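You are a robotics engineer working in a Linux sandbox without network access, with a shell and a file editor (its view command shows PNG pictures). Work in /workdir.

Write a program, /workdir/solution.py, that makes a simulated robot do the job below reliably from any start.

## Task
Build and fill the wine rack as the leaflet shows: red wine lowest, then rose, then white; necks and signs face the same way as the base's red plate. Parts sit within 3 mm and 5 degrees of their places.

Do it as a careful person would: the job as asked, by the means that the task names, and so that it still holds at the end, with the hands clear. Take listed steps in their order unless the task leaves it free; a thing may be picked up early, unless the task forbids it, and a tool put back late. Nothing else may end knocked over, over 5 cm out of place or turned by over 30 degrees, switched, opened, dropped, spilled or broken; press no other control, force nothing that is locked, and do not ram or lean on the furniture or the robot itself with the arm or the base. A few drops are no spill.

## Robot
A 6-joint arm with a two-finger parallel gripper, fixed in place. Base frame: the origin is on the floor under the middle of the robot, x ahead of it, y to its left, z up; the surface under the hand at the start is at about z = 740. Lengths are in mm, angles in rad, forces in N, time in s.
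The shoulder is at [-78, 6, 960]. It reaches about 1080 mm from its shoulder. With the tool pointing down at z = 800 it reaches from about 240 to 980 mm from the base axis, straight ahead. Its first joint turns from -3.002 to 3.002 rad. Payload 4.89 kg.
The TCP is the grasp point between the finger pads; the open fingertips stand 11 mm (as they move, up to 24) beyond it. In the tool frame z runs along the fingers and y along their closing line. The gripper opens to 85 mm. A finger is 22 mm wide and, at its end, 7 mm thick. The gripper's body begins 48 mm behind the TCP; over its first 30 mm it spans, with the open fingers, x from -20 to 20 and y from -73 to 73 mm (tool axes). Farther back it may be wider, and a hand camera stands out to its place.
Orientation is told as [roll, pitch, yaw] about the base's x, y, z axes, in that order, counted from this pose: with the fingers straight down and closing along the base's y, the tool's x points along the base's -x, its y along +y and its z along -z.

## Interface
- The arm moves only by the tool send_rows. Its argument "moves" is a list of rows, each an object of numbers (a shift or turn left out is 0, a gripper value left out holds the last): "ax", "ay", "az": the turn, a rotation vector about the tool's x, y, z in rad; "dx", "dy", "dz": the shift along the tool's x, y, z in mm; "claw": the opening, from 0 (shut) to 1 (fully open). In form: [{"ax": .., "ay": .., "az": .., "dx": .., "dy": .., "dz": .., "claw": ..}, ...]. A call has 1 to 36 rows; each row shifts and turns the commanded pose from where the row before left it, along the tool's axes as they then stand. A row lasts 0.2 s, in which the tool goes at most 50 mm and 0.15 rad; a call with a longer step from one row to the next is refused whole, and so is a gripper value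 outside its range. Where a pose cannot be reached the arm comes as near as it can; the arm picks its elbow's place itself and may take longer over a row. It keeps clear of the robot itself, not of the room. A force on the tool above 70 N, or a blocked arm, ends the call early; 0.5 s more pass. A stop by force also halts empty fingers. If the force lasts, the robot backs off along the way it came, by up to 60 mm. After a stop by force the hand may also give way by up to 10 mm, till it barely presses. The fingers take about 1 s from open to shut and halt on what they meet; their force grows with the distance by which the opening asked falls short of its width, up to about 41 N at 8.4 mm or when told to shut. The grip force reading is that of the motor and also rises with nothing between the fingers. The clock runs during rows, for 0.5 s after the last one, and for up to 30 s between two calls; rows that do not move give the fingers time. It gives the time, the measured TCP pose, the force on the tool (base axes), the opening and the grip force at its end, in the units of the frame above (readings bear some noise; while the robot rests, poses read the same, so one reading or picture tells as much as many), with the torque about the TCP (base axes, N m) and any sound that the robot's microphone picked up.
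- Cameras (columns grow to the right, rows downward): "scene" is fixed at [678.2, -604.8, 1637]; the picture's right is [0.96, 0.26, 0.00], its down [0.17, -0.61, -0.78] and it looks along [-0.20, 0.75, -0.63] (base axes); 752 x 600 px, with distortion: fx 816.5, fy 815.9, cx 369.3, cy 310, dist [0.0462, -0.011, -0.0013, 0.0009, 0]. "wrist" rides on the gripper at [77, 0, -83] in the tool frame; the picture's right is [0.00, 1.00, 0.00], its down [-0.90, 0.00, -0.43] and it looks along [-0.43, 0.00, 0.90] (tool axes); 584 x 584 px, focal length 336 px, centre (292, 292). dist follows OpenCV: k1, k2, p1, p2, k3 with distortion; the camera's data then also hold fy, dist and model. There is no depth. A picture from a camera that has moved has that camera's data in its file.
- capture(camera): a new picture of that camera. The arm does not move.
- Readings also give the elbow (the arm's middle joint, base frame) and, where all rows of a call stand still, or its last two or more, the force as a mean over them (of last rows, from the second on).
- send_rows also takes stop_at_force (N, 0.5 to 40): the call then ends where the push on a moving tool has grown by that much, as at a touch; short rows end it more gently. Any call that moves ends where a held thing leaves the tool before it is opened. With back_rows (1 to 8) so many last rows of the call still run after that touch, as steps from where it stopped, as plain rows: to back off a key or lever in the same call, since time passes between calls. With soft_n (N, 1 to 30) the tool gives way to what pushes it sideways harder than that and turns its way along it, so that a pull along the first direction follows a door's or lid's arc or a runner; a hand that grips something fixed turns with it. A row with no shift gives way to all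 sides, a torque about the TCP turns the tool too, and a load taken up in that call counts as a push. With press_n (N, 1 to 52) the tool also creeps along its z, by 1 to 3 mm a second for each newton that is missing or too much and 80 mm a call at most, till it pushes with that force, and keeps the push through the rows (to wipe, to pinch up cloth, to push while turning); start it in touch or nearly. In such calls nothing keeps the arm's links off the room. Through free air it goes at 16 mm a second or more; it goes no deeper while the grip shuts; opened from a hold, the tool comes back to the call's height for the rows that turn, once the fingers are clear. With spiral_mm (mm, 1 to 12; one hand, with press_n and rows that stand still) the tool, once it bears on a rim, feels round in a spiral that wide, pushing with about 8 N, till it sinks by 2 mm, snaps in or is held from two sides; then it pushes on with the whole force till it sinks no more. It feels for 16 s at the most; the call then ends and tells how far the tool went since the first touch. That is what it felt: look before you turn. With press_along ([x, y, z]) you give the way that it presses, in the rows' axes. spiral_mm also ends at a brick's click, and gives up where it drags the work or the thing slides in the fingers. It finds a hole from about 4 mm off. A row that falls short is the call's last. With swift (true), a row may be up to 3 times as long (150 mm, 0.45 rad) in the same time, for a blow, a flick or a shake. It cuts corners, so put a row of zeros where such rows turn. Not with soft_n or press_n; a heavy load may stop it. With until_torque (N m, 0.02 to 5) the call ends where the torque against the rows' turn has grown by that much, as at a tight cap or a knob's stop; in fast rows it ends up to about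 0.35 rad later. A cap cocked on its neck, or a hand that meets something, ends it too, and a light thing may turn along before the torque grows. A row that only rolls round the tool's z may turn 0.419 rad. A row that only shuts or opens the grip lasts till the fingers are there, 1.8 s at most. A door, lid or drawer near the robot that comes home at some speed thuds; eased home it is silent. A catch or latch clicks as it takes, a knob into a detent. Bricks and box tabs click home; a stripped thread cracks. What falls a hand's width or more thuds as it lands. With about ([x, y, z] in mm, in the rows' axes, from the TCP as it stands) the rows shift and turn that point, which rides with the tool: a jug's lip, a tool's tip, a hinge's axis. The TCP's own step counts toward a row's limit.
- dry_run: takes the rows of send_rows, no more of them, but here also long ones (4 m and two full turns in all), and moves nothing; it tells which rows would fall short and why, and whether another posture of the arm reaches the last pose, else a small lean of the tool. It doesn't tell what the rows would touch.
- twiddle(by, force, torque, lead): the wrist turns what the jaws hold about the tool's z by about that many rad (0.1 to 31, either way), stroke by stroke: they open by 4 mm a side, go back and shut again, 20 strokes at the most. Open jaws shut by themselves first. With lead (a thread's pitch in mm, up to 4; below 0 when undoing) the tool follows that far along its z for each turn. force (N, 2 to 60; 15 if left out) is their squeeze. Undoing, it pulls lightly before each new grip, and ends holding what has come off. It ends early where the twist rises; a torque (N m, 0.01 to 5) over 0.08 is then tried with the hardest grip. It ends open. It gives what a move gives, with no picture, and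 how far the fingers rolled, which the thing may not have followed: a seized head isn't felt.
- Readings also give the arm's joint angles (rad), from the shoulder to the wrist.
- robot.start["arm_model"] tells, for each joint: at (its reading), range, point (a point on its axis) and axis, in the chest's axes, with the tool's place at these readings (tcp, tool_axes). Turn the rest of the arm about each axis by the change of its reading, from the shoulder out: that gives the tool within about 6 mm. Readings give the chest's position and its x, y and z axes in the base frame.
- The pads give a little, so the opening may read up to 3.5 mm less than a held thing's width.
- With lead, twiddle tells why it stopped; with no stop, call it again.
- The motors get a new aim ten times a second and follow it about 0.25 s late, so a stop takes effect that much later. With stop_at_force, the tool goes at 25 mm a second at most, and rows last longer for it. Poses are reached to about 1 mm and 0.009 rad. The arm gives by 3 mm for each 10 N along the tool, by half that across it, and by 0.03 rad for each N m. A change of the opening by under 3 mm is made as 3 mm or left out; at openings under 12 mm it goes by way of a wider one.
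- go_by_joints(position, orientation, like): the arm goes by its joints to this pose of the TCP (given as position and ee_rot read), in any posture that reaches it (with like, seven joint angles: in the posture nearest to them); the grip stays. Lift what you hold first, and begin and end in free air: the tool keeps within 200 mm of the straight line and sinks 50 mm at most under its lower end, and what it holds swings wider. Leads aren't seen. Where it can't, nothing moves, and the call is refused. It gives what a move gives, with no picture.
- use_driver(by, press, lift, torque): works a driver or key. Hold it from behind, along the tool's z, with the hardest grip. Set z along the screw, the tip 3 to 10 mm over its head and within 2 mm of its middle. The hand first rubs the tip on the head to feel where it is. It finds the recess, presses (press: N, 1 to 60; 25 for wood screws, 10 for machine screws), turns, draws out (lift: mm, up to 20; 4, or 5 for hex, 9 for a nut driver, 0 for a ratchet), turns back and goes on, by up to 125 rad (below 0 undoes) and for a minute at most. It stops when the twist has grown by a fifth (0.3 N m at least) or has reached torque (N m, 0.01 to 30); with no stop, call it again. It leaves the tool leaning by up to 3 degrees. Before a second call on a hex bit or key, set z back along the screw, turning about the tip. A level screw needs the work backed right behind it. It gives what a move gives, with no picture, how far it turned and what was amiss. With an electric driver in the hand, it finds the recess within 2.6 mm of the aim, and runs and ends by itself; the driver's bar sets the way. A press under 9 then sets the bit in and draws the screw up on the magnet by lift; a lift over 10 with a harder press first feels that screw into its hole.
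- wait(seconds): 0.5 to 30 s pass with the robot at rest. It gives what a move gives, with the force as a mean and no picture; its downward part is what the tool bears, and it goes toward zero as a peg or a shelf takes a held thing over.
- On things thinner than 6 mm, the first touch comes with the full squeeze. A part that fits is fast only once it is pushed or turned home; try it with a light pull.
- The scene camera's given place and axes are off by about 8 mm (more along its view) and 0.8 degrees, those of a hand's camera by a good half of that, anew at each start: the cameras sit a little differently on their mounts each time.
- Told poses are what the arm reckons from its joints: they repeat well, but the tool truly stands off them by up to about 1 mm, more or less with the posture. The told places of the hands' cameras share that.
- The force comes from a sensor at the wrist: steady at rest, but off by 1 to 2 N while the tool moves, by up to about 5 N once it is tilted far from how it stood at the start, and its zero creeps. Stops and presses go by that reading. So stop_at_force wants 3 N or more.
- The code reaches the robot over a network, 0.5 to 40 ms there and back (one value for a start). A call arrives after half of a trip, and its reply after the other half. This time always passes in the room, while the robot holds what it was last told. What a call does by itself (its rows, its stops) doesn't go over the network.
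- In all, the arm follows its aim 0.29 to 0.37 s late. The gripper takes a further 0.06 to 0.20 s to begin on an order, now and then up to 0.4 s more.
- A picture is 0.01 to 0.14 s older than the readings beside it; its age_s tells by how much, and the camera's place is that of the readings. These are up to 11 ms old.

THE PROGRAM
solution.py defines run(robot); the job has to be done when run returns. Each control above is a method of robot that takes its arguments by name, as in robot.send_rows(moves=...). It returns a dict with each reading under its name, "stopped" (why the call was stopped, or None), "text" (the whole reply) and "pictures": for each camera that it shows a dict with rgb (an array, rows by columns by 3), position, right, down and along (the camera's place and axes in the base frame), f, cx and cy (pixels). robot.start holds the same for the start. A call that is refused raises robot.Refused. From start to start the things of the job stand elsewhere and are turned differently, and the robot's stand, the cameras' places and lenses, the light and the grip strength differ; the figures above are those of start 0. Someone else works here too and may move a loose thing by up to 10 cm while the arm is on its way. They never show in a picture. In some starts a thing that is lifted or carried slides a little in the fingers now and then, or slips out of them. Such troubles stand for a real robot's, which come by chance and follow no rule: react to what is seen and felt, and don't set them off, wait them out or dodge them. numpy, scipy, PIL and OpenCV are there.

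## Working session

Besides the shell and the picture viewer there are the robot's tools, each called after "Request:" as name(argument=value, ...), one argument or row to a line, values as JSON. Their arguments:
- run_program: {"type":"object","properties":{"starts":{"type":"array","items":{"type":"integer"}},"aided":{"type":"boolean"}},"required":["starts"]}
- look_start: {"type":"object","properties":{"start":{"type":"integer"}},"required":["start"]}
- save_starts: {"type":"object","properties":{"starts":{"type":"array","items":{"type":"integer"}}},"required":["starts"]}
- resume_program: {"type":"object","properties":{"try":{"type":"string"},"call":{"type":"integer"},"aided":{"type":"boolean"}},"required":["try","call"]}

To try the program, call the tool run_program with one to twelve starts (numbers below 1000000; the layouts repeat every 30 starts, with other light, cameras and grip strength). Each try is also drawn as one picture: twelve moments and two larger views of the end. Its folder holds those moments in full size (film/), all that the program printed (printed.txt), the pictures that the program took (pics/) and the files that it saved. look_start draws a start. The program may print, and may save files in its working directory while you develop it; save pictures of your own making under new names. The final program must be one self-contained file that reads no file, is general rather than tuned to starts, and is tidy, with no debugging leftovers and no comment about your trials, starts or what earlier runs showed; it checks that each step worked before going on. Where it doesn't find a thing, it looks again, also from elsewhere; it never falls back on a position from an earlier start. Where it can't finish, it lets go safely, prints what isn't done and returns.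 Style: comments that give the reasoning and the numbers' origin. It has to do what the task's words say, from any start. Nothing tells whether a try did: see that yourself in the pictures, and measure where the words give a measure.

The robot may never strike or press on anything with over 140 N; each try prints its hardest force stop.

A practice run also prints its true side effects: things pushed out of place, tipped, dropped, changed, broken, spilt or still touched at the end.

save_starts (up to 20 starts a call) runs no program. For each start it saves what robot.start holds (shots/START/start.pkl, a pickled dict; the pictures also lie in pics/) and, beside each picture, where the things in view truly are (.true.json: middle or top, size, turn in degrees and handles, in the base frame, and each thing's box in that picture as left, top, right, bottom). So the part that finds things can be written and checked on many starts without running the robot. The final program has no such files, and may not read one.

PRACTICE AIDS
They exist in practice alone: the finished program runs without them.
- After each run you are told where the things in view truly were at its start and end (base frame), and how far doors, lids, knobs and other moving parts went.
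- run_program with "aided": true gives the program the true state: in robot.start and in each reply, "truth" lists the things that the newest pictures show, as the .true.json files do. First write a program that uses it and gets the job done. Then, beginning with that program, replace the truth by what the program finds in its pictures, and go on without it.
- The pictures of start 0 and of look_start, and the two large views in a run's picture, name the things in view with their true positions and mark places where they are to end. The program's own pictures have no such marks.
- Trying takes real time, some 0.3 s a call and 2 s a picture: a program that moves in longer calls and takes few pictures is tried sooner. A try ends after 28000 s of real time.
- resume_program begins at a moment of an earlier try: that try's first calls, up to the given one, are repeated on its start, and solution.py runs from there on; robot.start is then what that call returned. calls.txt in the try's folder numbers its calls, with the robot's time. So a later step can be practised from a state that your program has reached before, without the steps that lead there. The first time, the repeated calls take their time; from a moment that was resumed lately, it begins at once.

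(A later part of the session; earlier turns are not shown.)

```bash
cd /workdir && cat src/40_fit.py src/50_find.py
```

```text
# ---------------------------------------------------------------- fitting edges

STEP = 0.5  # pixels between the samples across an edge
# How far a pose may be expected to lie off, as a shift and a turn in level axes.
ON_TABLE = np.array([20, 20, 1e-3, 1e-6, 1e-6, 0.2])
IN_PLACE = np.array([3, 3, 3, 0.03, 0.03, 0.03])
SWAY = np.array([0.3] * 3 + [0.001] * 3)  # the told poses' error, from posture to posture


class Trace:
    """The picture's contrast across a thing's expected edges."""

    def __init__(self, view, thing, others, reach):
        self.view, self.thing = view, thing
        points, along = thing.outline(view.eye, 4 / view.f)
        seen = view.sees(points, [t for t in others if t is not thing], 0.5)
        points, along = points[seen], along[seen]
        seen = ~thing.hides(view.eye, points + 1.5 * unit(view.eye - points), -0.3)
        points, along = points[seen], along[seen]
        self.points, self.along = points, along
        self.pixels = pixels = view.pixels(points)
        tangent = unit(view.pixels(points + along) - pixels)
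        self.normal = normal = tangent[:, ::-1] * [1, -1]
        # Pixels across the edge for each mm that its point moves.
        depth = (points - view.eye) @ view.pose[:3, 2]
        slant = np.sum(normal * (pixels - view.centre), 1) / view.f
        self.pull = np.c_[normal, -slant] @ view.pose[:3, :3].T * (view.f / depth)[:, None]
        # Two edges under 3 pixels apart blur into each other.
        apart = pixels[None] - pixels[:, None]
        aside = np.abs(np.einsum("ijk,ik->ij", apart, normal))
        beside = np.abs(np.einsum("ijk,ik->ij", apart, tangent)) < 2.5
        self.clean = ~(beside & (aside > 0.5) & (aside < 2.8) & (np.abs(tangent @ tangent.T) > 0.8)).any(1)
        half = int(reach / STEP) + 1
        self.offsets = np.arange(-half, half + 1) * STEP
        wide = np.arange(-half - 1, half + 2) * STEP
        line = pixels[:, None] + normal[:, None] * wide[:, None]
        colours = sum(view.sample(view.smooth, line + k * tangent[:, None]) for k in (-1.2, 0, 1.2)) / 3
        self.slope = norm(colours[:, 2:] - colours[:, :-2]) * (view.sample(view.free, line[:, 1:-1]) > 0)
        # Contrast counts relative to the brightness, and levels off, so that dark parts count as well.
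        floor = 1.5 + 0.035 * norm(colours[:, 1:-1])
        self.contrast = self.slope ** 2 / (self.slope ** 2 + floor ** 2)

    def lever(self, origin):
        """Pixels across each edge for a shift and a turn about the origin."""
        return np.c_[self.pull, np.cross(self.points - origin, self.pull)]

    def peaks(self, width):
        """Where the edges truly are (pixels off), and how much each one counts."""
        slope = self.slope
        top = (slope[:, 1:-1] >= slope[:, :-2]) & (slope[:, 1:-1] > slope[:, 2:])
        merit = top * np.sqrt(slope[:, 1:-1]) * np.exp(-0.5 * (self.offsets[1:-1] / width) ** 2)
        rows, best = np.arange(len(slope)), merit.argmax(1) + 1
        a, b, c = slope[rows, best - 1], slope[rows, best], slope[rows, best + 1]
        offset = self.offsets[best] + STEP * 0.5 * (a - c) / np.minimum(a - 2 * b + c, -1e-6)
        found = top[rows, best - 1] & (a > 0) & (c > 0)
        return np.where(found, offset, 0), found * self.contrast[rows, best]


def moved(pose, twist, origin):
    """The pose after a turn about the origin and a shift, both in base axes."""
    axes = turn(twist[3:])
    return frame(origin + twist[:3] + axes @ (pose[:3, 3] - origin), axes @ pose[:3, :3])


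def snap(group, views, others, ranges, axes):
    """Moves a rigid group to where its edges have the most contrast.

    `ranges` maps up to three of the six freedoms (in `axes`) to how far each is
    searched. All edges move together, so a neighbouring edge can't lead astray.
    """
    origin = np.mean([t.middle for t in group], 0)
    near = min(norm(v.eye - origin) for v in views)
    span = sum(r * (1 if k < 3 else 120) for k, r in ranges.items())
    traces = [Trace(v, t, others, min(span * v.f / near, 45) + 2) for v in views for t in group]
    traces = [t for t in traces if len(t.points)]
    if not traces:
        return
    pixel = near / views[0].f  # mm
    grids = [np.linspace(-r, r, 2 * int(np.clip(r * (1 if k < 3 else 100) / pixel / 1.2, 1, 12)) + 1)
             for k, r in ranges.items()]
    tries = np.zeros((np.prod([len(g) for g in grids]), 6), np.float32)
    tries[:, list(ranges)] = list(itertools.product(*grids))
    tries = tries @ np.kron(np.eye(2), axes.T).astype(np.float32)
    score = np.zeros(len(tries))
    for trace in traces:
        worth = cv2.GaussianBlur((trace.contrast * trace.slope ** 0.25).astype(np.float32), (7, 1), 1.2)
        column = trace.lever(origin).astype(np.float32) @ tries.T / STEP + len(trace.offsets) // 2
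        column = np.clip(column + 0.5, 0, len(trace.offsets) - 1).astype(np.int32)
        score += np.take_along_axis(worth, column, 1).sum(0)
    for thing in group:
        thing.pose = moved(thing.pose, tries[score.argmax()].astype(float), origin)


def refine(groups, views, others, spread, axes=np.eye(3), lens=None, widths=(2.5, 1.5, 1.0)):
    """Least-squares fit of rigid groups of things to their edges in the views.

    `spread` holds each group to its present pose, along `axes`. With `lens`, the
    camera's mount and each view's own small error are fitted as well.
    """
    count = len(groups) + (1 + len(views) if lens else 0)
    into = np.kron(np.eye(2), axes)
    stiffness = np.zeros((6 * count, 6 * count))
    total = np.zeros((count, 6))
    for k in range(count):
        block = (into @ np.diag(spread ** -2.0) @ into.T if k < len(groups)
                 else np.diag((MOUNT_SPREAD if k == len(groups) else SWAY) ** -2.0))
        stiffness[6 * k:6 * k + 6, 6 * k:6 * k + 6] = block
    if lens:
        total[len(groups)] = np.r_[lens.offset[:3, 3], turn_of(lens.offset[:3, :3])]
    for width in widths:
        origins = [np.mean([t.middle for t in group], 0) for group in groups]
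        terms = []
        for (g, group), (v, view) in itertools.product(enumerate(groups), enumerate(views)):
            for thing in group:
                trace = Trace(view, thing, others, 2 * width + 1)
                if len(trace.points) < 3:
                    continue
                offset, weight = trace.peaks(width)
                lever, blocks = trace.lever(origins[g]), [g]
                if lens:
                    camera = -trace.lever(view.eye) @ np.kron(np.eye(2), view.pose[:3, :3])
                    lever, blocks = np.c_[lever, camera, camera], [g, len(groups), len(groups) + 1 + v]
                index = (6 * np.array(blocks)[:, None] + np.arange(6)).ravel()
                terms.append((index, lever, offset, weight * np.where(trace.clean, 1, 0.05)))
        step = np.zeros(6 * count)
        for scale in np.array([1, 0.5, 0.3, 0.3]) * width:  # outliers lose their weight step by step
            left, right = stiffness.copy(), -stiffness @ total.ravel()
            for index, lever, offset, weight in terms:
                weight = weight / (1 + ((offset - lever @ step[index]) / scale) ** 2) ** 2
                left[np.ix_(index, index)] += lever.T @ (lever * weight[:, None])
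                right[index] += lever.T @ (weight * offset)
            step = np.linalg.solve(left, right)
        step = step.reshape(count, 6)
        total += step
        for group, twist, origin in zip(groups, step, origins):
            for thing in group:
                thing.pose = moved(thing.pose, twist, origin)
        if lens:
            lens.offset = twist_frame(total[len(groups)])
            for view, twist in zip(views, total[len(groups) + 1:]):
                view.sway = twist_frame(twist)


def support(thing, views, others):
    """The share of a thing's edges that show where expected, and how many were checked.

    Lengthwise and crosswise edges count half each: a part that has moved along
    itself still has its long edges in place.
    """
    hits, lengthwise = [], []
    for view in views:
        trace = Trace(view, thing, others, 3)
        if len(trace.points):
            offset, weight = trace.peaks(1.0)
            allowed = np.maximum(0.9, 0.6 * norm(trace.pull))
            hits.append(((np.abs(offset) < allowed) & (weight > 0.3))[trace.clean])
            lengthwise.append((np.abs(trace.along @ thing.pose[:3, 2 if thing.is_bottle else 0]) > 0.5)[trace.clean])
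    if not hits:
        return 0.0, 0
    hits, lengthwise = np.concatenate(hits), np.concatenate(lengthwise)
    shares = [hits[pick].mean() for pick in (lengthwise, ~lengthwise) if pick.sum() >= 3]
    return (float(np.mean(shares)) if shares else 0.0), len(hits)


# ---------------------------------------------------------------- finding the parts

# A tone is (log G/R, log G/B, log G) less the table's, which cancels the camera's
# cast and the light's strength. Each top face's tone, and its spread, as pictured:
TONES = {
    "base": ((-0.37, 0.29, 0.25), (0.08, 0.14, 0.35)),
    "oak rail": ((-0.38, 0.30, 0.15), (0.08, 0.14, 0.35)),
    "dark rail": ((-0.41, 0.12, -0.53), (0.11, 0.16, 0.42)),
    "side board": ((-0.22, 0.12, 0.68), (0.08, 0.10, 0.28)),
    "red sign": ((-0.82, -0.20, -0.62), (0.25, 0.10, 0.45)),
    "black sign": ((-0.13, -0.11, -0.62), (0.06, 0.08, 0.45)),
    "red wine": ((-1.25, -0.19, -0.70), (0.30, 0.10, 0.45)),
    "rose wine": ((-0.64, -0.27, 0.30), (0.14, 0.08, 0.30)),
    "white wine": ((-0.23, 0.80, 0.70), (0.08, 0.28, 0.30)),
    "leaflet": ((-0.16, -0.07, 0.50), (0.06, 0.07, 0.35)),
}
# A cap's glossy top can look paler than it is, so the wine is told by the bottle's shoulder.
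SHOULDERS = {"red wine": (-0.02, 0.16, -0.73), "rose wine": (-0.39, 0.02, 0.13), "white wine": (-0.16, 0.17, 0.33)}
STOCK = {"base": 1, "oak rail": 3, "dark rail": 3, "side board": 6, "red sign": 1, "black sign": 1,
         "red wine": 2, "rose wine": 2, "white wine": 2, "leaflet": 1}


def raw_tones(view):
    log = np.log(view.smooth + 3)  # the 3 keeps the grain of black pixels in bounds
    return np.dstack([log[..., 1] - log[..., 0], log[..., 1] - log[..., 2], log[..., 1]])


def greenish(view):
    """Wide patches of the table's green, under any colour cast."""
    tones = cv2.blur(raw_tones(view), (5, 5))
    green = (tones[..., :2].sum(2) > 0.2) & (tones[..., :2].min(2) > 0) & (tones[..., 2] > 3.7)
    return cv2.morphologyEx(green * view.free, cv2.MORPH_OPEN, np.ones((13, 13))) > 0


class Table:
    """The table top, as far as it has been seen: height, tone and outline."""

    def __init__(self, z):
        self.z, self.tone, self.samples = z, None, []
        self.outline(np.empty((0, 2)))

    def learn(self, view):
        green = greenish(view)[::6, ::6]
        if not green.any():
            return
        self.samples.append(raw_tones(view)[::6, ::6][green])
        self.tone = np.median(np.vstack(self.samples), 0)
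        points = view.on_plane(np.argwhere(green)[:, ::-1] * 6, self.z)[:, :2]
        points = points[norm(points - view.eye[:2]) < 900]  # farther rays graze too flatly
        self.outline(np.vstack([points, self.hull]))

    def outline(self, points):
        """Sets the outline, and a fence of half-planes round it and the robot's place: walls may stand beyond."""
        self.hull = cv2.convexHull(points.astype(np.float32))[:, 0] if len(points) else points
        angles = np.linspace(0, 2 * np.pi, 12, endpoint=False)
        ring = HUB[:2] + 480 * np.c_[np.cos(angles), np.sin(angles)]
        corners = cv2.approxPolyDP(cv2.convexHull(np.vstack([ring, self.hull]).astype(np.float32)), 8, True)[:, 0]
        inward = unit(np.roll(corners, -1, 0) - corners)[:, ::-1] * [-1, 1]
        inward *= np.sign(np.sum(inward * (HUB[:2] - corners), 1))[:, None]
        self.fence = inward, np.sum(inward * corners, 1)

    def inside(self, point):
        """How far a point lies within the outline."""
        return cv2.pointPolygonTest(self.hull, (float(point[0]), float(point[1])), True)

    def likeness(self, view, kind):
        """For each pixel, from 0 to 1, how well it matches a kind's tone (or the table's)."""
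        raw = raw_tones(view)
        tones = raw - self.tone.astype(np.float32)
        grain = 1.2 * np.exp(-raw[..., 2])
        if kind == "table":  # shadows and the glow of wood nearby change its tone a little
            off = np.minimum(tones[..., 0], 0) ** 2 + 0.3 * (np.maximum(tones[..., 0], 0) ** 2 + tones[..., 1] ** 2)
            return np.exp(-0.5 * off / (0.035 + grain) ** 2) * (tones[..., 2] > -1.3) * (tones[..., 2] < 0.6)
        wanted = np.array([TONES[k] for k in (WINES if kind == "cap" else [kind])], np.float32)
        match = np.max([np.exp(-0.5 * np.sum(((tones - tone) / spread) ** 2, -1)) for tone, spread in wanted], 0)
        match = np.minimum(1.6 * match, 1)
        if kind == "leaflet":  # its drawings count as paper
            match = cv2.morphologyEx(match, cv2.MORPH_CLOSE, np.ones((21, 21)))
        return match


class Plan:
    """A grid over a part of the table, on which the views are laid over each other."""

    def __init__(self, table, views, low, high, cell=2.0):
        self.table, self.views, self.low, self.cell = table, views, np.asarray(low), cell
        self.places = np.dstack(np.meshgrid(np.arange(low[0], high[0], cell), np.arange(low[1], high[1], cell)))
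        self.bare = [table.likeness(v, "table") * v.free for v in views]

    def layer(self, kind, height):
        """Where a level face of this kind's tone may lie at this height, from 0 to 1.

        Only a face at that very height shows in the same cell from every side;
        and nothing is in a cell through which some view sees the table.
        """
        total, count, bare = np.zeros((3,) + self.places.shape[:2], np.float32)
        points = np.dstack([self.places, np.full(self.places.shape[:2], self.table.z + height)])
        for view, table in zip(self.views, self.bare):
            pixels = view.pixels(points)
            steep = ((view.eye[2] - points[..., 2]) / norm(view.eye - points)) ** 6  # least is hidden from above
            weight = view.sample(view.free, pixels) * steep
            total += weight * view.sample(self.table.likeness(view, kind), pixels)
            count += weight
            bare = np.maximum(bare, view.sample(table, pixels))
        return total / (count + 1e-3) * (1 - 0.7 * bare)

    def solid(self, points):
        """For each point, from 0 to 1, how surely no view sees the table through it."""
        return 1 - np.max([view.sample(bare, view.pixels(points)) for view, bare in zip(self.views, self.bare)], 0)

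    def spots(self, layer, inner, outer, yaws, apart):
        """Places (score, x, y, yaw) where the layer is high at `inner` and low at `outer`.

        The probes come in groups, one for each side of the shape; each side must show.
        """
        pad = int(np.abs(outer).max() * 1.5 / self.cell) + 2
        padded = np.pad(layer, pad)
        centres = np.argwhere(cv2.blur(layer, (3, 3)) > 0.2)
        index = (centres + pad) @ [padded.shape[1], 1]
        best, best_yaw = np.zeros((2, len(centres)))
        for yaw in yaws:
            cells = np.round(np.array([inner, outer]) @ turn(EZ * yaw)[:2, :2].T / self.cell).astype(int)
            values = padded.ravel()[index[:, None, None, None] + cells @ [1, padded.shape[1]]].mean(-1)
            sides = values[:, 0] - values[:, 1]
            score = (sides.mean(1) + sides.min(1)) / 2
            best_yaw[score > best] = yaw
            best = np.maximum(best, score)
        places, found = self.places[tuple(centres.T)], []
        while len(best) and best.max() > 0.08 and len(found) < 12:
            k = best.argmax()
            found.append((best[k], *places[k], best_yaw[k]))
            off = (places - places[k]) @ turn(EZ * best_yaw[k])[:2, :2]
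            best[(np.abs(off) < apart).all(1)] = 0
        return found


def box_probes(a, b, inset=4.0, count=9):
    """Probes just inside and just outside the four sides of a rectangle of half sizes a and b."""
    share = np.linspace(-1, 1, count)
    rings = []
    for step in (-inset, inset + 1):
        long = np.c_[share * (a - inset), np.full(count, b + step)]
        short = np.c_[np.full(count, a + step), share * (b - inset)]
        rings.append([long, -long, short, -short])
    return np.array(rings)


def ring_probes(inner, outer):
    angles = np.linspace(0, 2 * np.pi, 16, endpoint=False).reshape(4, 4)
    return np.multiply.outer([inner, outer], np.dstack([np.cos(angles), np.sin(angles)]))


def bar_guesses(plan, kind, fallen):
    """Scored guesses at bars (or the base) that stand upright, or that lie on a side."""
    length, thick, tall = Thing(kind, np.eye(4)).high
    if fallen:
        height, size = THICK, np.array([length, tall / 2])
        rests = [frame((0, side * tall / 2, thick), turn(side * EX * np.pi / 2)) for side in (-1, 1)]
    else:
        height = {"base": PLATE, "oak rail": 31.0, "dark rail": 40.0}.get(kind, tall)  # mean heights
        size, rests = np.array([length, thick]), [np.eye(4)]
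    spots = plan.spots(plan.layer(kind, height), *box_probes(*size), np.radians(np.arange(0, 180, 2)), size * 0.8 + 6)
    return [(score, Thing(kind, level_frame(x, y, plan.table.z, yaw) @ rest))
            for score, x, y, yaw in spots for rest in rests]


def leaflet_guesses(plan):
    """Only its lower edge lies on the table, and the rest hides what is behind: so that edge is sought."""
    edge = np.c_[np.linspace(-200, 200, 15), np.zeros(15)].reshape(3, 5, 2)
    ends = np.c_[np.full(5, 212), np.linspace(-15, 5, 5)]
    inner = [*edge + [0, -14], ends - [12, 0], (ends - [12, 0]) * [-1, 1]]
    outer = [*edge + [0, -36], ends + [22, 0], (ends + [22, 0]) * [-1, 1]]
    spots = plan.spots(plan.layer("leaflet", 6.0), inner, outer, np.radians(np.arange(0, 360, 3)), 100)
    found = [(score, Thing("leaflet", level_frame(x, y, plan.table.z, yaw) @ frame((0, -25, 0))))
             for score, x, y, yaw in spots[:5]]
    refine([[thing] for _, thing in found], plan.views, [], ON_TABLE, widths=(9, 6, 4))  # the probes leave 15 mm open
    return found


def wine_in(pose, plan, others):
    """The kind of wine in a bottle at this pose."""
    z, angle = np.meshgrid(np.arange(104.0, 129, 6), np.linspace(0, 2 * np.pi, 12, endpoint=False))
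    radius = np.interp(z, *BOTTLE_SIDE.T) - 3
    points = apply(pose, np.dstack([radius * np.cos(angle), radius * np.sin(angle), z]).reshape(-1, 3))
    tones = np.vstack([v.sample(raw_tones(v), v.pixels(points[v.sees(points, others)])) for v in plan.views])
    tone = np.median(tones, 0) - plan.table.tone if len(tones) else 0
    return min(WINES, key=lambda kind: norm((tone - np.array(SHOULDERS[kind])) * [1, 1, 0.4]))


def bottle_guesses(plan, fallen, others):
    """Scored guesses at bottles, found by their caps."""
    if not fallen:
        spots = plan.spots(plan.layer("cap", BOTTLE_LENGTH - 6), *ring_probes(CAP_R - 5, CAP_R + 8), [0.0], 40)
        poses = [(score, level_frame(x, y, plan.table.z, 0)) for score, x, y, _ in spots]
    else:  # from its cap, a lying bottle reaches to where its body is solid and the table shows beside it
        poses, cap = [], (CAP_FROM + BOTTLE_LENGTH) / 2
        probes = np.array([[(0, y, z) for z in range(15, 105, 10) for y in (-r, r)] for r in (19, 33)])
        for score, x, y, _ in plan.spots(plan.layer("cap", BOTTLE_R), *ring_probes(CAP_R - 5, 30), [0.0], 40):
            ways = [level_frame(x, y, plan.table.z, yaw) @ frame((-cap, 0, BOTTLE_R), turn(EY * np.pi / 2))
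                    for yaw in np.radians(np.arange(0, 360, 2))]
            fits = np.array([plan.solid(apply(way, probes)).mean(1) @ [1, -0.4] for way in ways])
            peaks = np.flatnonzero((fits >= np.roll(fits, 1)) & (fits > np.roll(fits, -1)) & (fits > 0.5))
            poses += [(score * (0.3 + fits[k]), ways[k]) for k in peaks]
    return [(score, Thing(wine_in(pose, plan, others), pose)) for score, pose in poses]


def overlap(a, b):
    core = apply(a.pose, a.low + (a.high - a.low) * np.array(
        list(itertools.product(np.linspace(0.05, 0.95, 19), (0.2, 0.5, 0.8), (0.1, 0.4)))))
    return (b.distance(core) < -1).mean() > 0.08


def needed_support(thing):
    """Midway between the shares of edges that show at a right and at a wrong pose; glass and the base show fewer."""
    return 0.46 if thing.is_bottle or thing.kind == "base" else 0.57


def find(table, views, wanted, known, low, high, fallen=False, lens=None):
    """Finds things of the wanted kinds (a count for each) between two corners of the table."""
    fine, coarse = Plan(table, views, low, high), Plan(table, views, low, high, 4.0)
    tries = bottle_guesses(fine, fallen, known) if set(wanted) & set(WINES) else []
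    for kind in [kind for kind in wanted if kind not in WINES]:
        if kind == "leaflet":
            tries += leaflet_guesses(coarse)
        else:
            tries += bar_guesses(coarse, kind, False) if kind == "base" else bar_guesses(fine, kind, fallen)
    tries = [thing for score, thing in sorted(tries, key=lambda guess: -guess[0])
             if score > 0.2 and thing.kind in wanted and table.inside(thing.middle) > 0]
    found = []
    for _ in range(5):  # where the best guess fails the check, the next best gets its turn
        new = []
        for thing in tries:
            if (sum(t.kind == thing.kind for t in found + new) < wanted[thing.kind]
                    and not any(overlap(thing, t) or overlap(t, thing) for t in known + found + new)):
                new.append(thing)
        if not new:
            break
        tries = [t for t in tries if t not in new]
        refine([[t] for t in found + new], views, known + found + new, ON_TABLE, lens=lens, widths=(3, 2, 1.2, 1))
        found += [t for t in new if support(t, views, known + found + new)[0] > needed_support(t)]
    return found


def face_marks(table, thing, views, others):
    """How strongly the -y and the +y face show the red plate or the lettering (1 is the threshold).

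    None stands for a face that no view shows well enough.
    """
    is_base = thing.kind == "base"
    x, z = np.meshgrid(np.arange(-54.0, 55, 1.5), (6.0, 9.0, 12.0) if is_base else np.arange(9, thing.high[2] - 4, 2))
    marks = []
    for side in (-1, 1):
        points = apply(thing.pose, np.dstack([x, np.full(x.shape, side * thing.high[1]), z]))
        normal, values = side * thing.pose[:3, 1], []
        for view in views:
            toward = view.eye - points.mean((0, 1))
            if normal @ unit(toward) * view.f / norm(toward) < 0.25:  # pixels for each mm up the face
                continue
            rows = view.sees(points.reshape(-1, 3), [t for t in others if t is not thing], 2).reshape(x.shape).all(1)
            if rows.mean() < 0.65:
                continue
            tones = view.sample(raw_tones(view), view.pixels(points[rows])) - table.tone
            if is_base:  # wood and table have about 0 in this measure, the plate about 0.9
                values.append(-np.median(tones[..., :2].sum(-1)) / 0.4)
            else:  # letters ripple the brightness along their line
                values.append((tones[..., 2] - cv2.blur(tones[..., 2], (9, 1))).std(1).max() / 0.075)
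        marks.append(float(np.median(values)) if values else None)
    return marks
```

```bash
cd /workdir && cat src/60_arm.py src/70_space.py src/80_look.py
```

```text
# ---------------------------------------------------------------- moving the arm

ROW = np.array([46.0, 0.138])  # a row's shift and turn, a little under the limits of 50 mm and 0.15 rad
MAX_ROWS = 36


class Setback(Exception):
    """A step went wrong in a way that another try may mend."""


def eased(poses, pace):
    """Runs of row poses along a path, each of which starts and ends slowly and fits a call."""
    steps = np.array([gap(a, b) for a, b in zip(poses, poses[1:])])
    length = np.r_[0, np.cumsum((steps / ROW).max(1) + 1e-6)] / pace
    count = int(np.ceil(length[-1] / (MAX_ROWS - 4)))
    rows = np.arange(np.ceil(length[-1] / count) + 2)
    speed = np.minimum(np.minimum(rows + 1, len(rows) - rows), 3)
    runs = []
    for k in range(count):
        marks = np.interp((k + np.cumsum(speed) / speed.sum()) * length[-1] / count, length, range(len(poses)))
        before = np.minimum(marks.astype(int), len(poses) - 2)
        runs.append([blend(poses[i], poses[i + 1], mark - i) for i, mark in zip(before, marks)])
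    return runs


class Arm:
    """Turns poses into rows. Rows are relative, so each call starts from the measured pose."""

    def __init__(self, robot):
        self.robot, self.reading = robot, robot.start

    @property
    def pose(self):
        return frame(self.reading["position"], Rotation.from_euler("xyz", self.reading["ee_rot"]).as_matrix() @ DOWN)

    @property
    def joints(self):
        return np.delete(self.reading["joint angles"], 2)  # the third of the seven stands still

    @property
    def opening(self):
        return float(np.clip(self.reading["gripper_width"], 0, MAX_OPENING))

    @property
    def force(self):
        return np.array(self.reading["contact_force"])

    def send(self, poses, opening=None, **options):
        """One call through these poses; returns why it was stopped, or None."""
        rows = []
        for a, b in zip([self.pose] + poses, poses):
            step = inverse(a) @ b
            rows.append(dict(zip(("dx", "dy", "dz", "ax", "ay", "az"),
                                 map(float, [*step[:3, 3], *turn_of(step[:3, :3])]))))
        if opening is not None:
            rows[0]["claw"] = opening / MAX_OPENING
        self.reading = self.robot.send_rows(moves=rows, **options)
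        return self.reading["stopped"]

    def follow(self, legs, opening=None, pace=1.0):
        """Goes along legs (lists of poses) through free air, slowing down between them."""
        calls, last = [[]], self.pose
        for leg in legs:
            for run in eased([last] + leg, pace):
                if len(calls[-1]) + len(run) >= MAX_ROWS:
                    calls.append([])
                calls[-1] += run
            last = leg[-1]
        calls[-1].append(last)  # a still row, so that a picture finds the arm at rest
        for poses in calls:
            stopped, opening = self.send(poses, opening), None
            if stopped:
                raise Setback(f"the arm was stopped: {stopped}")
        if gap(self.pose, last)[0] > 8:
            print("   short", self.reading["text"], last)  #DEV
            raise Setback("the arm fell short of its aim")

    def line(self, goal, opening=None, pace=0.6):
        self.follow([[goal]], opening, pace)

    def feel(self, goal, step=5.0, force=5.0):
        """Goes straight toward the goal till something resists; returns why it stopped, or None."""
        start = self.pose
        shift, angle = gap(start, goal)
        count = int(np.clip(np.ceil(max(shift / step, angle / 0.03)), 1, MAX_ROWS))
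        return self.send([blend(start, goal, (k + 1) / count) for k in range(count)], stop_at_force=force)

    def grip(self, opening):
        """Drives the fingers; the second row covers the gripper's delay of up to 0.6 s."""
        self.send([self.pose] * 2, opening)

    def look(self, lens):
        return View(self.robot.capture(camera="wrist")["pictures"]["wrist"], self.opening, lens)


# ---------------------------------------------------------------- keeping clear

CAMERA_BOXES = [((60, -20, -124), (98, 20, -82)), ((35, -12, -128), (62, 12, -100))]  # with its bracket
# Least distances to other things: they grow with the doubt about each shape.
PAD_GAP, HAND_GAP, ARM_GAP, TRAVEL_GAP = 1.5, 4.0, 10.0, 20.0


def box_points(low, high, pitch):
    axes = [np.linspace(a, b, int(np.ceil((b - a) / pitch)) + 1) for a, b in zip(low, high)]
    return np.array(list(itertools.product(*axes)))


@functools.lru_cache(maxsize=None)
def hand_points(opening):
    """Points of the hand, closer together than a part is thick, and the gap that each needs."""
    points = np.vstack([box_points(low, high, 15) for low, high in [*hand_boxes(opening), *CAMERA_BOXES]])
    return points, np.where(points[:, 2] > fingertip(opening) - 39, PAD_GAP, HAND_GAP)


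@functools.lru_cache(maxsize=None)
def load_points(kind):
    """Points on a held thing, in its own axes."""
    thing = Thing(kind, np.eye(4))
    if not thing.is_bottle:
        return box_points(thing.low, thing.high, 16)
    z, angle = np.meshgrid(np.linspace(0, BOTTLE_LENGTH, 12), np.linspace(0, 2 * np.pi, 8, endpoint=False))
    radius = np.interp(z, *BOTTLE_SIDE.T)
    return np.dstack([radius * np.cos(angle), radius * np.sin(angle), z]).reshape(-1, 3)


def arm_balls(q):
    """The tool's pose, and balls (centre, radius) that cover the links, as side views show them."""
    tool, elbow, end, first, second = arm_points(q)
    aside, ahead, axis = unit(first - end), unit(second - first), tool[:3, 2]
    links = [(HUB + 138 * aside, elbow + 138 * aside, 54, 11), (elbow - 20 * aside, elbow + 160 * aside, 62, 4),
             (elbow, end, 43, 12), (end - 25 * aside, first, 42, 6), (first - 25 * ahead, second, 42, 5),
             (second - 25 * axis, tool[:3, 3] - 112 * axis, 40, 7)]
    return tool, np.vstack([np.c_[np.linspace(a, b, count), np.full(count, radius)] for a, b, radius, count in links])


LONG_LINKS = 26  # the first balls, up to the forearm's end: the hand itself can run into these


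def straight(pose, by, pitch=22.0):
    """Joint angles along a straight shift, or None where it is out of reach."""
    path = []
    for share in np.linspace(0, 1, int(norm(by) / pitch) + 2):
        q = joints_for(shifted(pose, share * by))
        if q is None or (path and np.abs(q - path[-1]).max() > 0.5):
            return None
        path.append(q)
    return path


class Sweep:
    """The room that hand, arm and load take along a path of joint angles.

    `load` is a held thing with its pose in the tool frame. Distances are told
    beyond the gaps above, and only up to FAR.
    """
    FAR = 25.0

    def __init__(self, path, opening, load=None):
        tools, self.balls = map(np.array, zip(*map(arm_balls, path)))
        local, gaps = hand_points(round(opening))
        if load is not None:
            held = apply(load[1], load_points(load[0].kind))
            local, gaps = np.vstack([local, held]), np.r_[gaps, np.zeros(len(held))]
        self.hand = local @ tools[:, :3, :3].transpose(0, 2, 1) + tools[:, None, :3, 3]
        self.points = np.concatenate([self.hand, self.balls[..., :3]], 1).reshape(-1, 3)
        self.gaps = np.tile(np.r_[gaps, self.balls[0, :, 3] + ARM_GAP], len(path))
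        self.lowest = self.points[:, 2] - self.gaps

    def to_room(self, table):
        """Distance to the table, the walls and the arm's own long links."""
        links = self.balls[:, None, :LONG_LINKS]
        own = (norm(self.hand[:, ::13, None] - links[..., :3]) - links[..., 3]).min() - ARM_GAP
        inward, offsets = table.fence
        walls = ((self.points[:, :2] @ inward.T - offsets).min(1) - self.gaps).min() + 30  # they stand 50 mm off or more
        return min(self.FAR, own, walls, self.lowest.min() - table.z)

    def to(self, thing):
        middle, size = thing.middle, (thing.high - thing.low) / 2
        near = self.lowest < middle[2] + np.abs(thing.pose[2, :3]) @ size + self.FAR
        points, gaps = self.points[near], self.gaps[near]
        near = norm(points - middle) - gaps < norm(size) + self.FAR
        return min(self.FAR, (thing.distance(points[near]) - gaps[near]).min()) if near.any() else self.FAR


class Space:
    """Ways for the arm past what stands on the table."""

    def __init__(self, table, things):
        self.table, self.things = table, things

    def room(self, path, opening, load=None, floor=0.0):
        """The least distance to anything; the hand and its load also keep `floor` above the table."""
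        sweep = Sweep(path, opening, load)
        least = min(sweep.to_room(self.table), sweep.hand[..., 2].min() - self.table.z - floor)
        return min([least] + [sweep.to(thing) for thing in self.things])

    def exits(self, pose, opening, load, floor):
        """Ways from a pose straight up (or up and inward, where reach runs out) into free air."""
        here = joints_for(pose)
        if here is None:
            return []
        allowed = min(0.0, self.room([here], opening, load)) - 1
        inward = -unit((pose[:3, 3] - HUB) * [1, 1, 0])
        ways, path = [], [here]
        for _ in range(10):
            if self.room(path[-1:], opening, load, floor) >= TRAVEL_GAP:
                ways.append(path)
            for step in (40 * EZ, 35 * EZ + 25 * inward, 25 * EZ + 45 * inward):
                more = straight(pose, step)
                if more and self.room(more, opening, load) >= allowed:
                    pose, path = shifted(pose, step), path + more[1:]
                    break
            else:
                break
        return ways

    def route(self, start, goal, opening, load=None, floors=(0.0,)):
        """Legs of poses from start to goal: up, across by the joints, and down. None if there is no way."""
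        for floor in floors:
            pairs = itertools.product(self.exits(start, opening, load, floor), self.exits(goal, opening, load, floor))
            for up, down in sorted(pairs, key=lambda pair: len(pair[0]) ** 2 + len(pair[1]) ** 2):
                # These joint steps move no point of the hand by much over 30 mm.
                count = int(np.abs((down[-1] - up[-1]) / [0.04, 0.04, 0.06, 0.1, 0.1, 0.15]).max()) + 2
                across = list(np.linspace(up[-1], down[-1], count))
                if all(self.room(across[k::3], opening, load, floor) >= TRAVEL_GAP - 1 for k in range(min(3, count))):
                    return [[arm_points(q)[0] for q in leg[1:]] for leg in (up, across, down[::-1]) if len(leg) > 1]
        return None


# ---------------------------------------------------------------- looking round

TABLE_Z = 740.0  # as the task gives it
UNSEEN = 290.0  # before the survey, the hand keeps above the leaflet's height
# The survey's rings round the arm's first axis: radius, the hand's turn and its outward lean.
# The turns differ so that the camera's mount can be fitted; the lean shows the far side.
RINGS = [(440, 1.4, 0.0), (590, -0.9, 0.0), (790, 2.5, 0.0), (720, 0.0, 0.25)]
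SIGHT = unit(np.array([-0.17, 0, 1.0]))  # through the middle of the picture's free part, in tool axes
SPINS = np.radians(np.arange(0, 360, 30))
FACED = ("base", "red sign", "black sign")  # these have a front, which is their -y
HALF_TURN = frame(axes=turn(EZ * np.pi))


def camera_pose(eye, axes):
    return frame(eye - axes @ MOUNT[:3, 3], axes)


def effort(a, b):
    """Roughly how many rows it takes from one set of joint angles to another."""
    return norm((a - b) * [14, 14, 10, 7, 7, 7])


class Scout:
    """Keeps the model of the table true to what the camera sees."""

    def __init__(self, robot):
        self.arm, self.lens, self.table = Arm(robot), Lens(), Table(TABLE_Z)
        self.things = []
        self.space = Space(self.table, self.things)
        self.built = {}  # each part in the rack, with its place in the base's axes
        self.load = None  # the held part, with its pose in the tool frame
        self.table.learn(View(robot.start["pictures"]["wrist"], self.arm.opening, self.lens))

    @property
    def base(self):
        return next((t for t in self.things if t.kind == "base"), None)

    @property
    def rack(self):
        return [self.base, *self.built]

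    @property
    def everything(self):
        return self.things + ([self.load[0]] if self.load else [])

    def group(self, thing):
        """What moves as one with a thing."""
        return self.rack if thing is self.base else [thing]

    def missing(self):
        have = [t.kind for t in self.everything]
        return {kind: count - have.count(kind) for kind, count in STOCK.items() if count > have.count(kind)}

    def look(self):
        view = self.arm.look(self.lens)
        if self.load:
            self.load[0].pose = view.tool @ self.load[1]
        return view

    def travel(self, goal, opening=None, floors=(BOTTLE_LENGTH, 0.0)):
        """Goes to a pose, if there is a way: over the bottles' height if it can, in case one was moved."""
        legs = self.space.route(self.arm.pose, goal, opening or self.arm.opening, self.load, floors)
        if legs:
            self.arm.follow(legs, opening, 0.8 if self.load else 1.0)
        return bool(legs)

    def snapshot(self, pose, floors=(BOTTLE_LENGTH, 0.0)):
        """A picture of the table from a pose, in a list that is empty if there is no way there."""
        if not self.travel(pose, None if self.load else MAX_OPENING, floors):
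            return []
        view = self.look()
        if self.load:
            view.mask(self.load[0].corners())
        return [view]

    def survey(self, phase):
        """Pictures of the whole table from 510 mm above it and 210 mm apart, the nearest first."""
        todo, views = [], []
        for radius, spin, lean in RINGS:
            for angle in np.arange(-2.8 + phase * 210 / radius, 2.8, 210 / radius):
                eye = np.array([HUB[0] + radius * np.cos(angle), radius * np.sin(angle), TABLE_Z + 510])
                pose = camera_pose(eye, turn(EZ * (angle + spin)) @ turn(-EY * lean) @ DOWN)
                todo += [(eye, pose, joints_for(pose))] if joints_for(pose) is not None else []
        while True:
            here = self.arm.joints
            todo.sort(key=lambda item: effort(item[2], here))
            for k, (eye, pose, _) in enumerate(todo):
                new = self.snapshot(pose, (UNSEEN,)) if self.table.inside(eye) > -40 else []
                if new:
                    views += new
                    self.table.learn(new[0])
                    del todo[k]
                    break
            else:
                return views

    def view_of(self, target, offset, near=None):
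        """A picture of a point from about this offset; nearer to the arm's foot where reach runs out."""
        here = self.arm.joints if near is None else near
        for back in range(0, 400, 50):
            eye = target + offset - back * unit((target + offset - HUB) * [1, 1, 0])
            sight, options = unit(target - eye), []
            for spin in SPINS:
                axes = turn(EZ * spin) @ DOWN
                tilt = unit(np.cross(axes @ SIGHT, sight)) * np.arccos(np.clip(axes @ SIGHT @ sight, -1, 1))
                pose = camera_pose(eye, turn(tilt) @ axes)
                q = joints_for(pose)
                if q is not None and strain(q) == 0:
                    options.append((effort(q, here), pose))
            for _, pose in sorted(options, key=lambda option: option[0])[:4]:
                views = self.snapshot(pose)
                if views:
                    return views
        return []

    def register(self, views, low, high, lens=None):
        """Forgets the loose things that the views show to be gone, and finds those that are missing."""
        for thing in [t for t in self.things if t not in self.built and not (self.built and t is self.base)]:
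            near = np.all((thing.middle[:2] > low + 60) & (thing.middle[:2] < high - 60))
            if near and thing.kind != "leaflet" and support(thing, views, self.things)[1] > 60:
                if not self.locate([thing], views):
                    self.things.remove(thing)
        for fallen in (False, True):
            found = find(self.table, views, self.missing(), self.things, low, high, fallen, lens) if self.missing() else []
            self.things += found
            for thing in found:
                thing.faced = thing.kind not in FACED or self.face(thing, views)
                if lens is None or fallen: print("   found", thing.kind, thing.middle, thing.pose[:3, 2])  #DEV

    def take_stock(self):
        """Surveys the table; once more, from other places, if something is missing."""
        for phase in (0.0, 0.5):
            views = self.survey(phase)
            fresh = self.lens.doubt > 3 and len(views) > 2
            if fresh:
                calibrate_by_features(self.lens, views)
                self.lens.doubt = 3.0
                for view in views:
                    view.mask_hand()
            self.register(views, self.table.hull.min(0), self.table.hull.max(0), self.lens if fresh else None)
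            if not self.missing():
                return

    def search(self, place):
        """Looks round a place where something has changed, and then everywhere if need be."""
        centre, views = np.r_[place[:2], self.table.z + 30], []
        for angle in bearing(centre) + np.arange(5) * 0.4 * np.pi:
            views += self.view_of(centre, np.array([120 * np.cos(angle), 120 * np.sin(angle), 430]))
        self.register(views, centre[:2] - 280, centre[:2] + 280)
        if self.missing():
            self.take_stock()

    def locate(self, group, views, spread=ON_TABLE):
        """Fits a rigid group anew; leaves it as it was, and says so, if it isn't there."""
        before = [t.pose for t in group]
        refine([group], views, self.everything, spread, widths=(4, 2.5, 1.5, 1))
        shares = np.array([support(t, views, self.everything) for t in group])
        share = shares[:, 0] @ shares[:, 1] / max(shares[:, 1].sum(), 1)
        print("   locate", group[0].kind, len(group), round(share, 2), shares[:, 1].sum(), np.round(gap(before[0], group[0].pose), 3))  #DEV
        if share > needed_support(group[0]):
            return True
        for thing, pose in zip(group, before):
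            thing.pose = pose
        return False

    def confirm(self, thing, views):
        if not self.locate(self.group(thing), views):
            raise Setback(f"the {thing.kind} is not where it was", thing.middle)

    def inspect(self, views):
        """Checks that nothing else in these views has been moved."""
        for thing in [t for t in self.things if t not in self.built and t.kind != "leaflet"]:
            share, count = np.array([support(t, views, self.everything) for t in self.group(thing)]).T
            if count.sum() > 40 and share @ count < 0.45 * count.sum():
                self.confirm(thing, views)

    def face(self, thing, views, last_resort=False):
        """Turns the model so that its front has the red plate or the lettering, if the views show which."""
        front, back = face_marks(self.table, thing, views, self.things)
        print("   marks", thing.kind, front, back)  #DEV
        if last_resort and (front is None) != (back is None):  # a blank face tells where the other is
            front, back = (2 - back, back) if front is None else (front, 2 - front)
        if max(front or 0, back or 0) < 1:
            return False
        if (back or 0) > (front or 0):
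            thing.pose = thing.pose @ HALF_TURN
        return True

    def ensure_faced(self, thing):
        """Looks at a thing's long sides, the nearer first, till its front is known."""
        views = []
        toward = thing.pose[:3, 1] * np.sign(thing.pose[:3, 1] @ (HUB - thing.middle))
        for out, up in ((170, 240), (-170, 240), (110, 260), (-110, 260)):
            if not thing.faced:
                views += self.view_of(thing.middle + np.sign(out) * thing.high[1] * toward, out * toward + up * EZ)
                self.confirm(thing, views)
                thing.faced = self.face(thing, views)
        thing.faced = thing.faced or self.face(thing, views, last_resort=True)
        if not thing.faced:
            raise Setback(f"the front of the {thing.kind} does not show", thing.middle)
```

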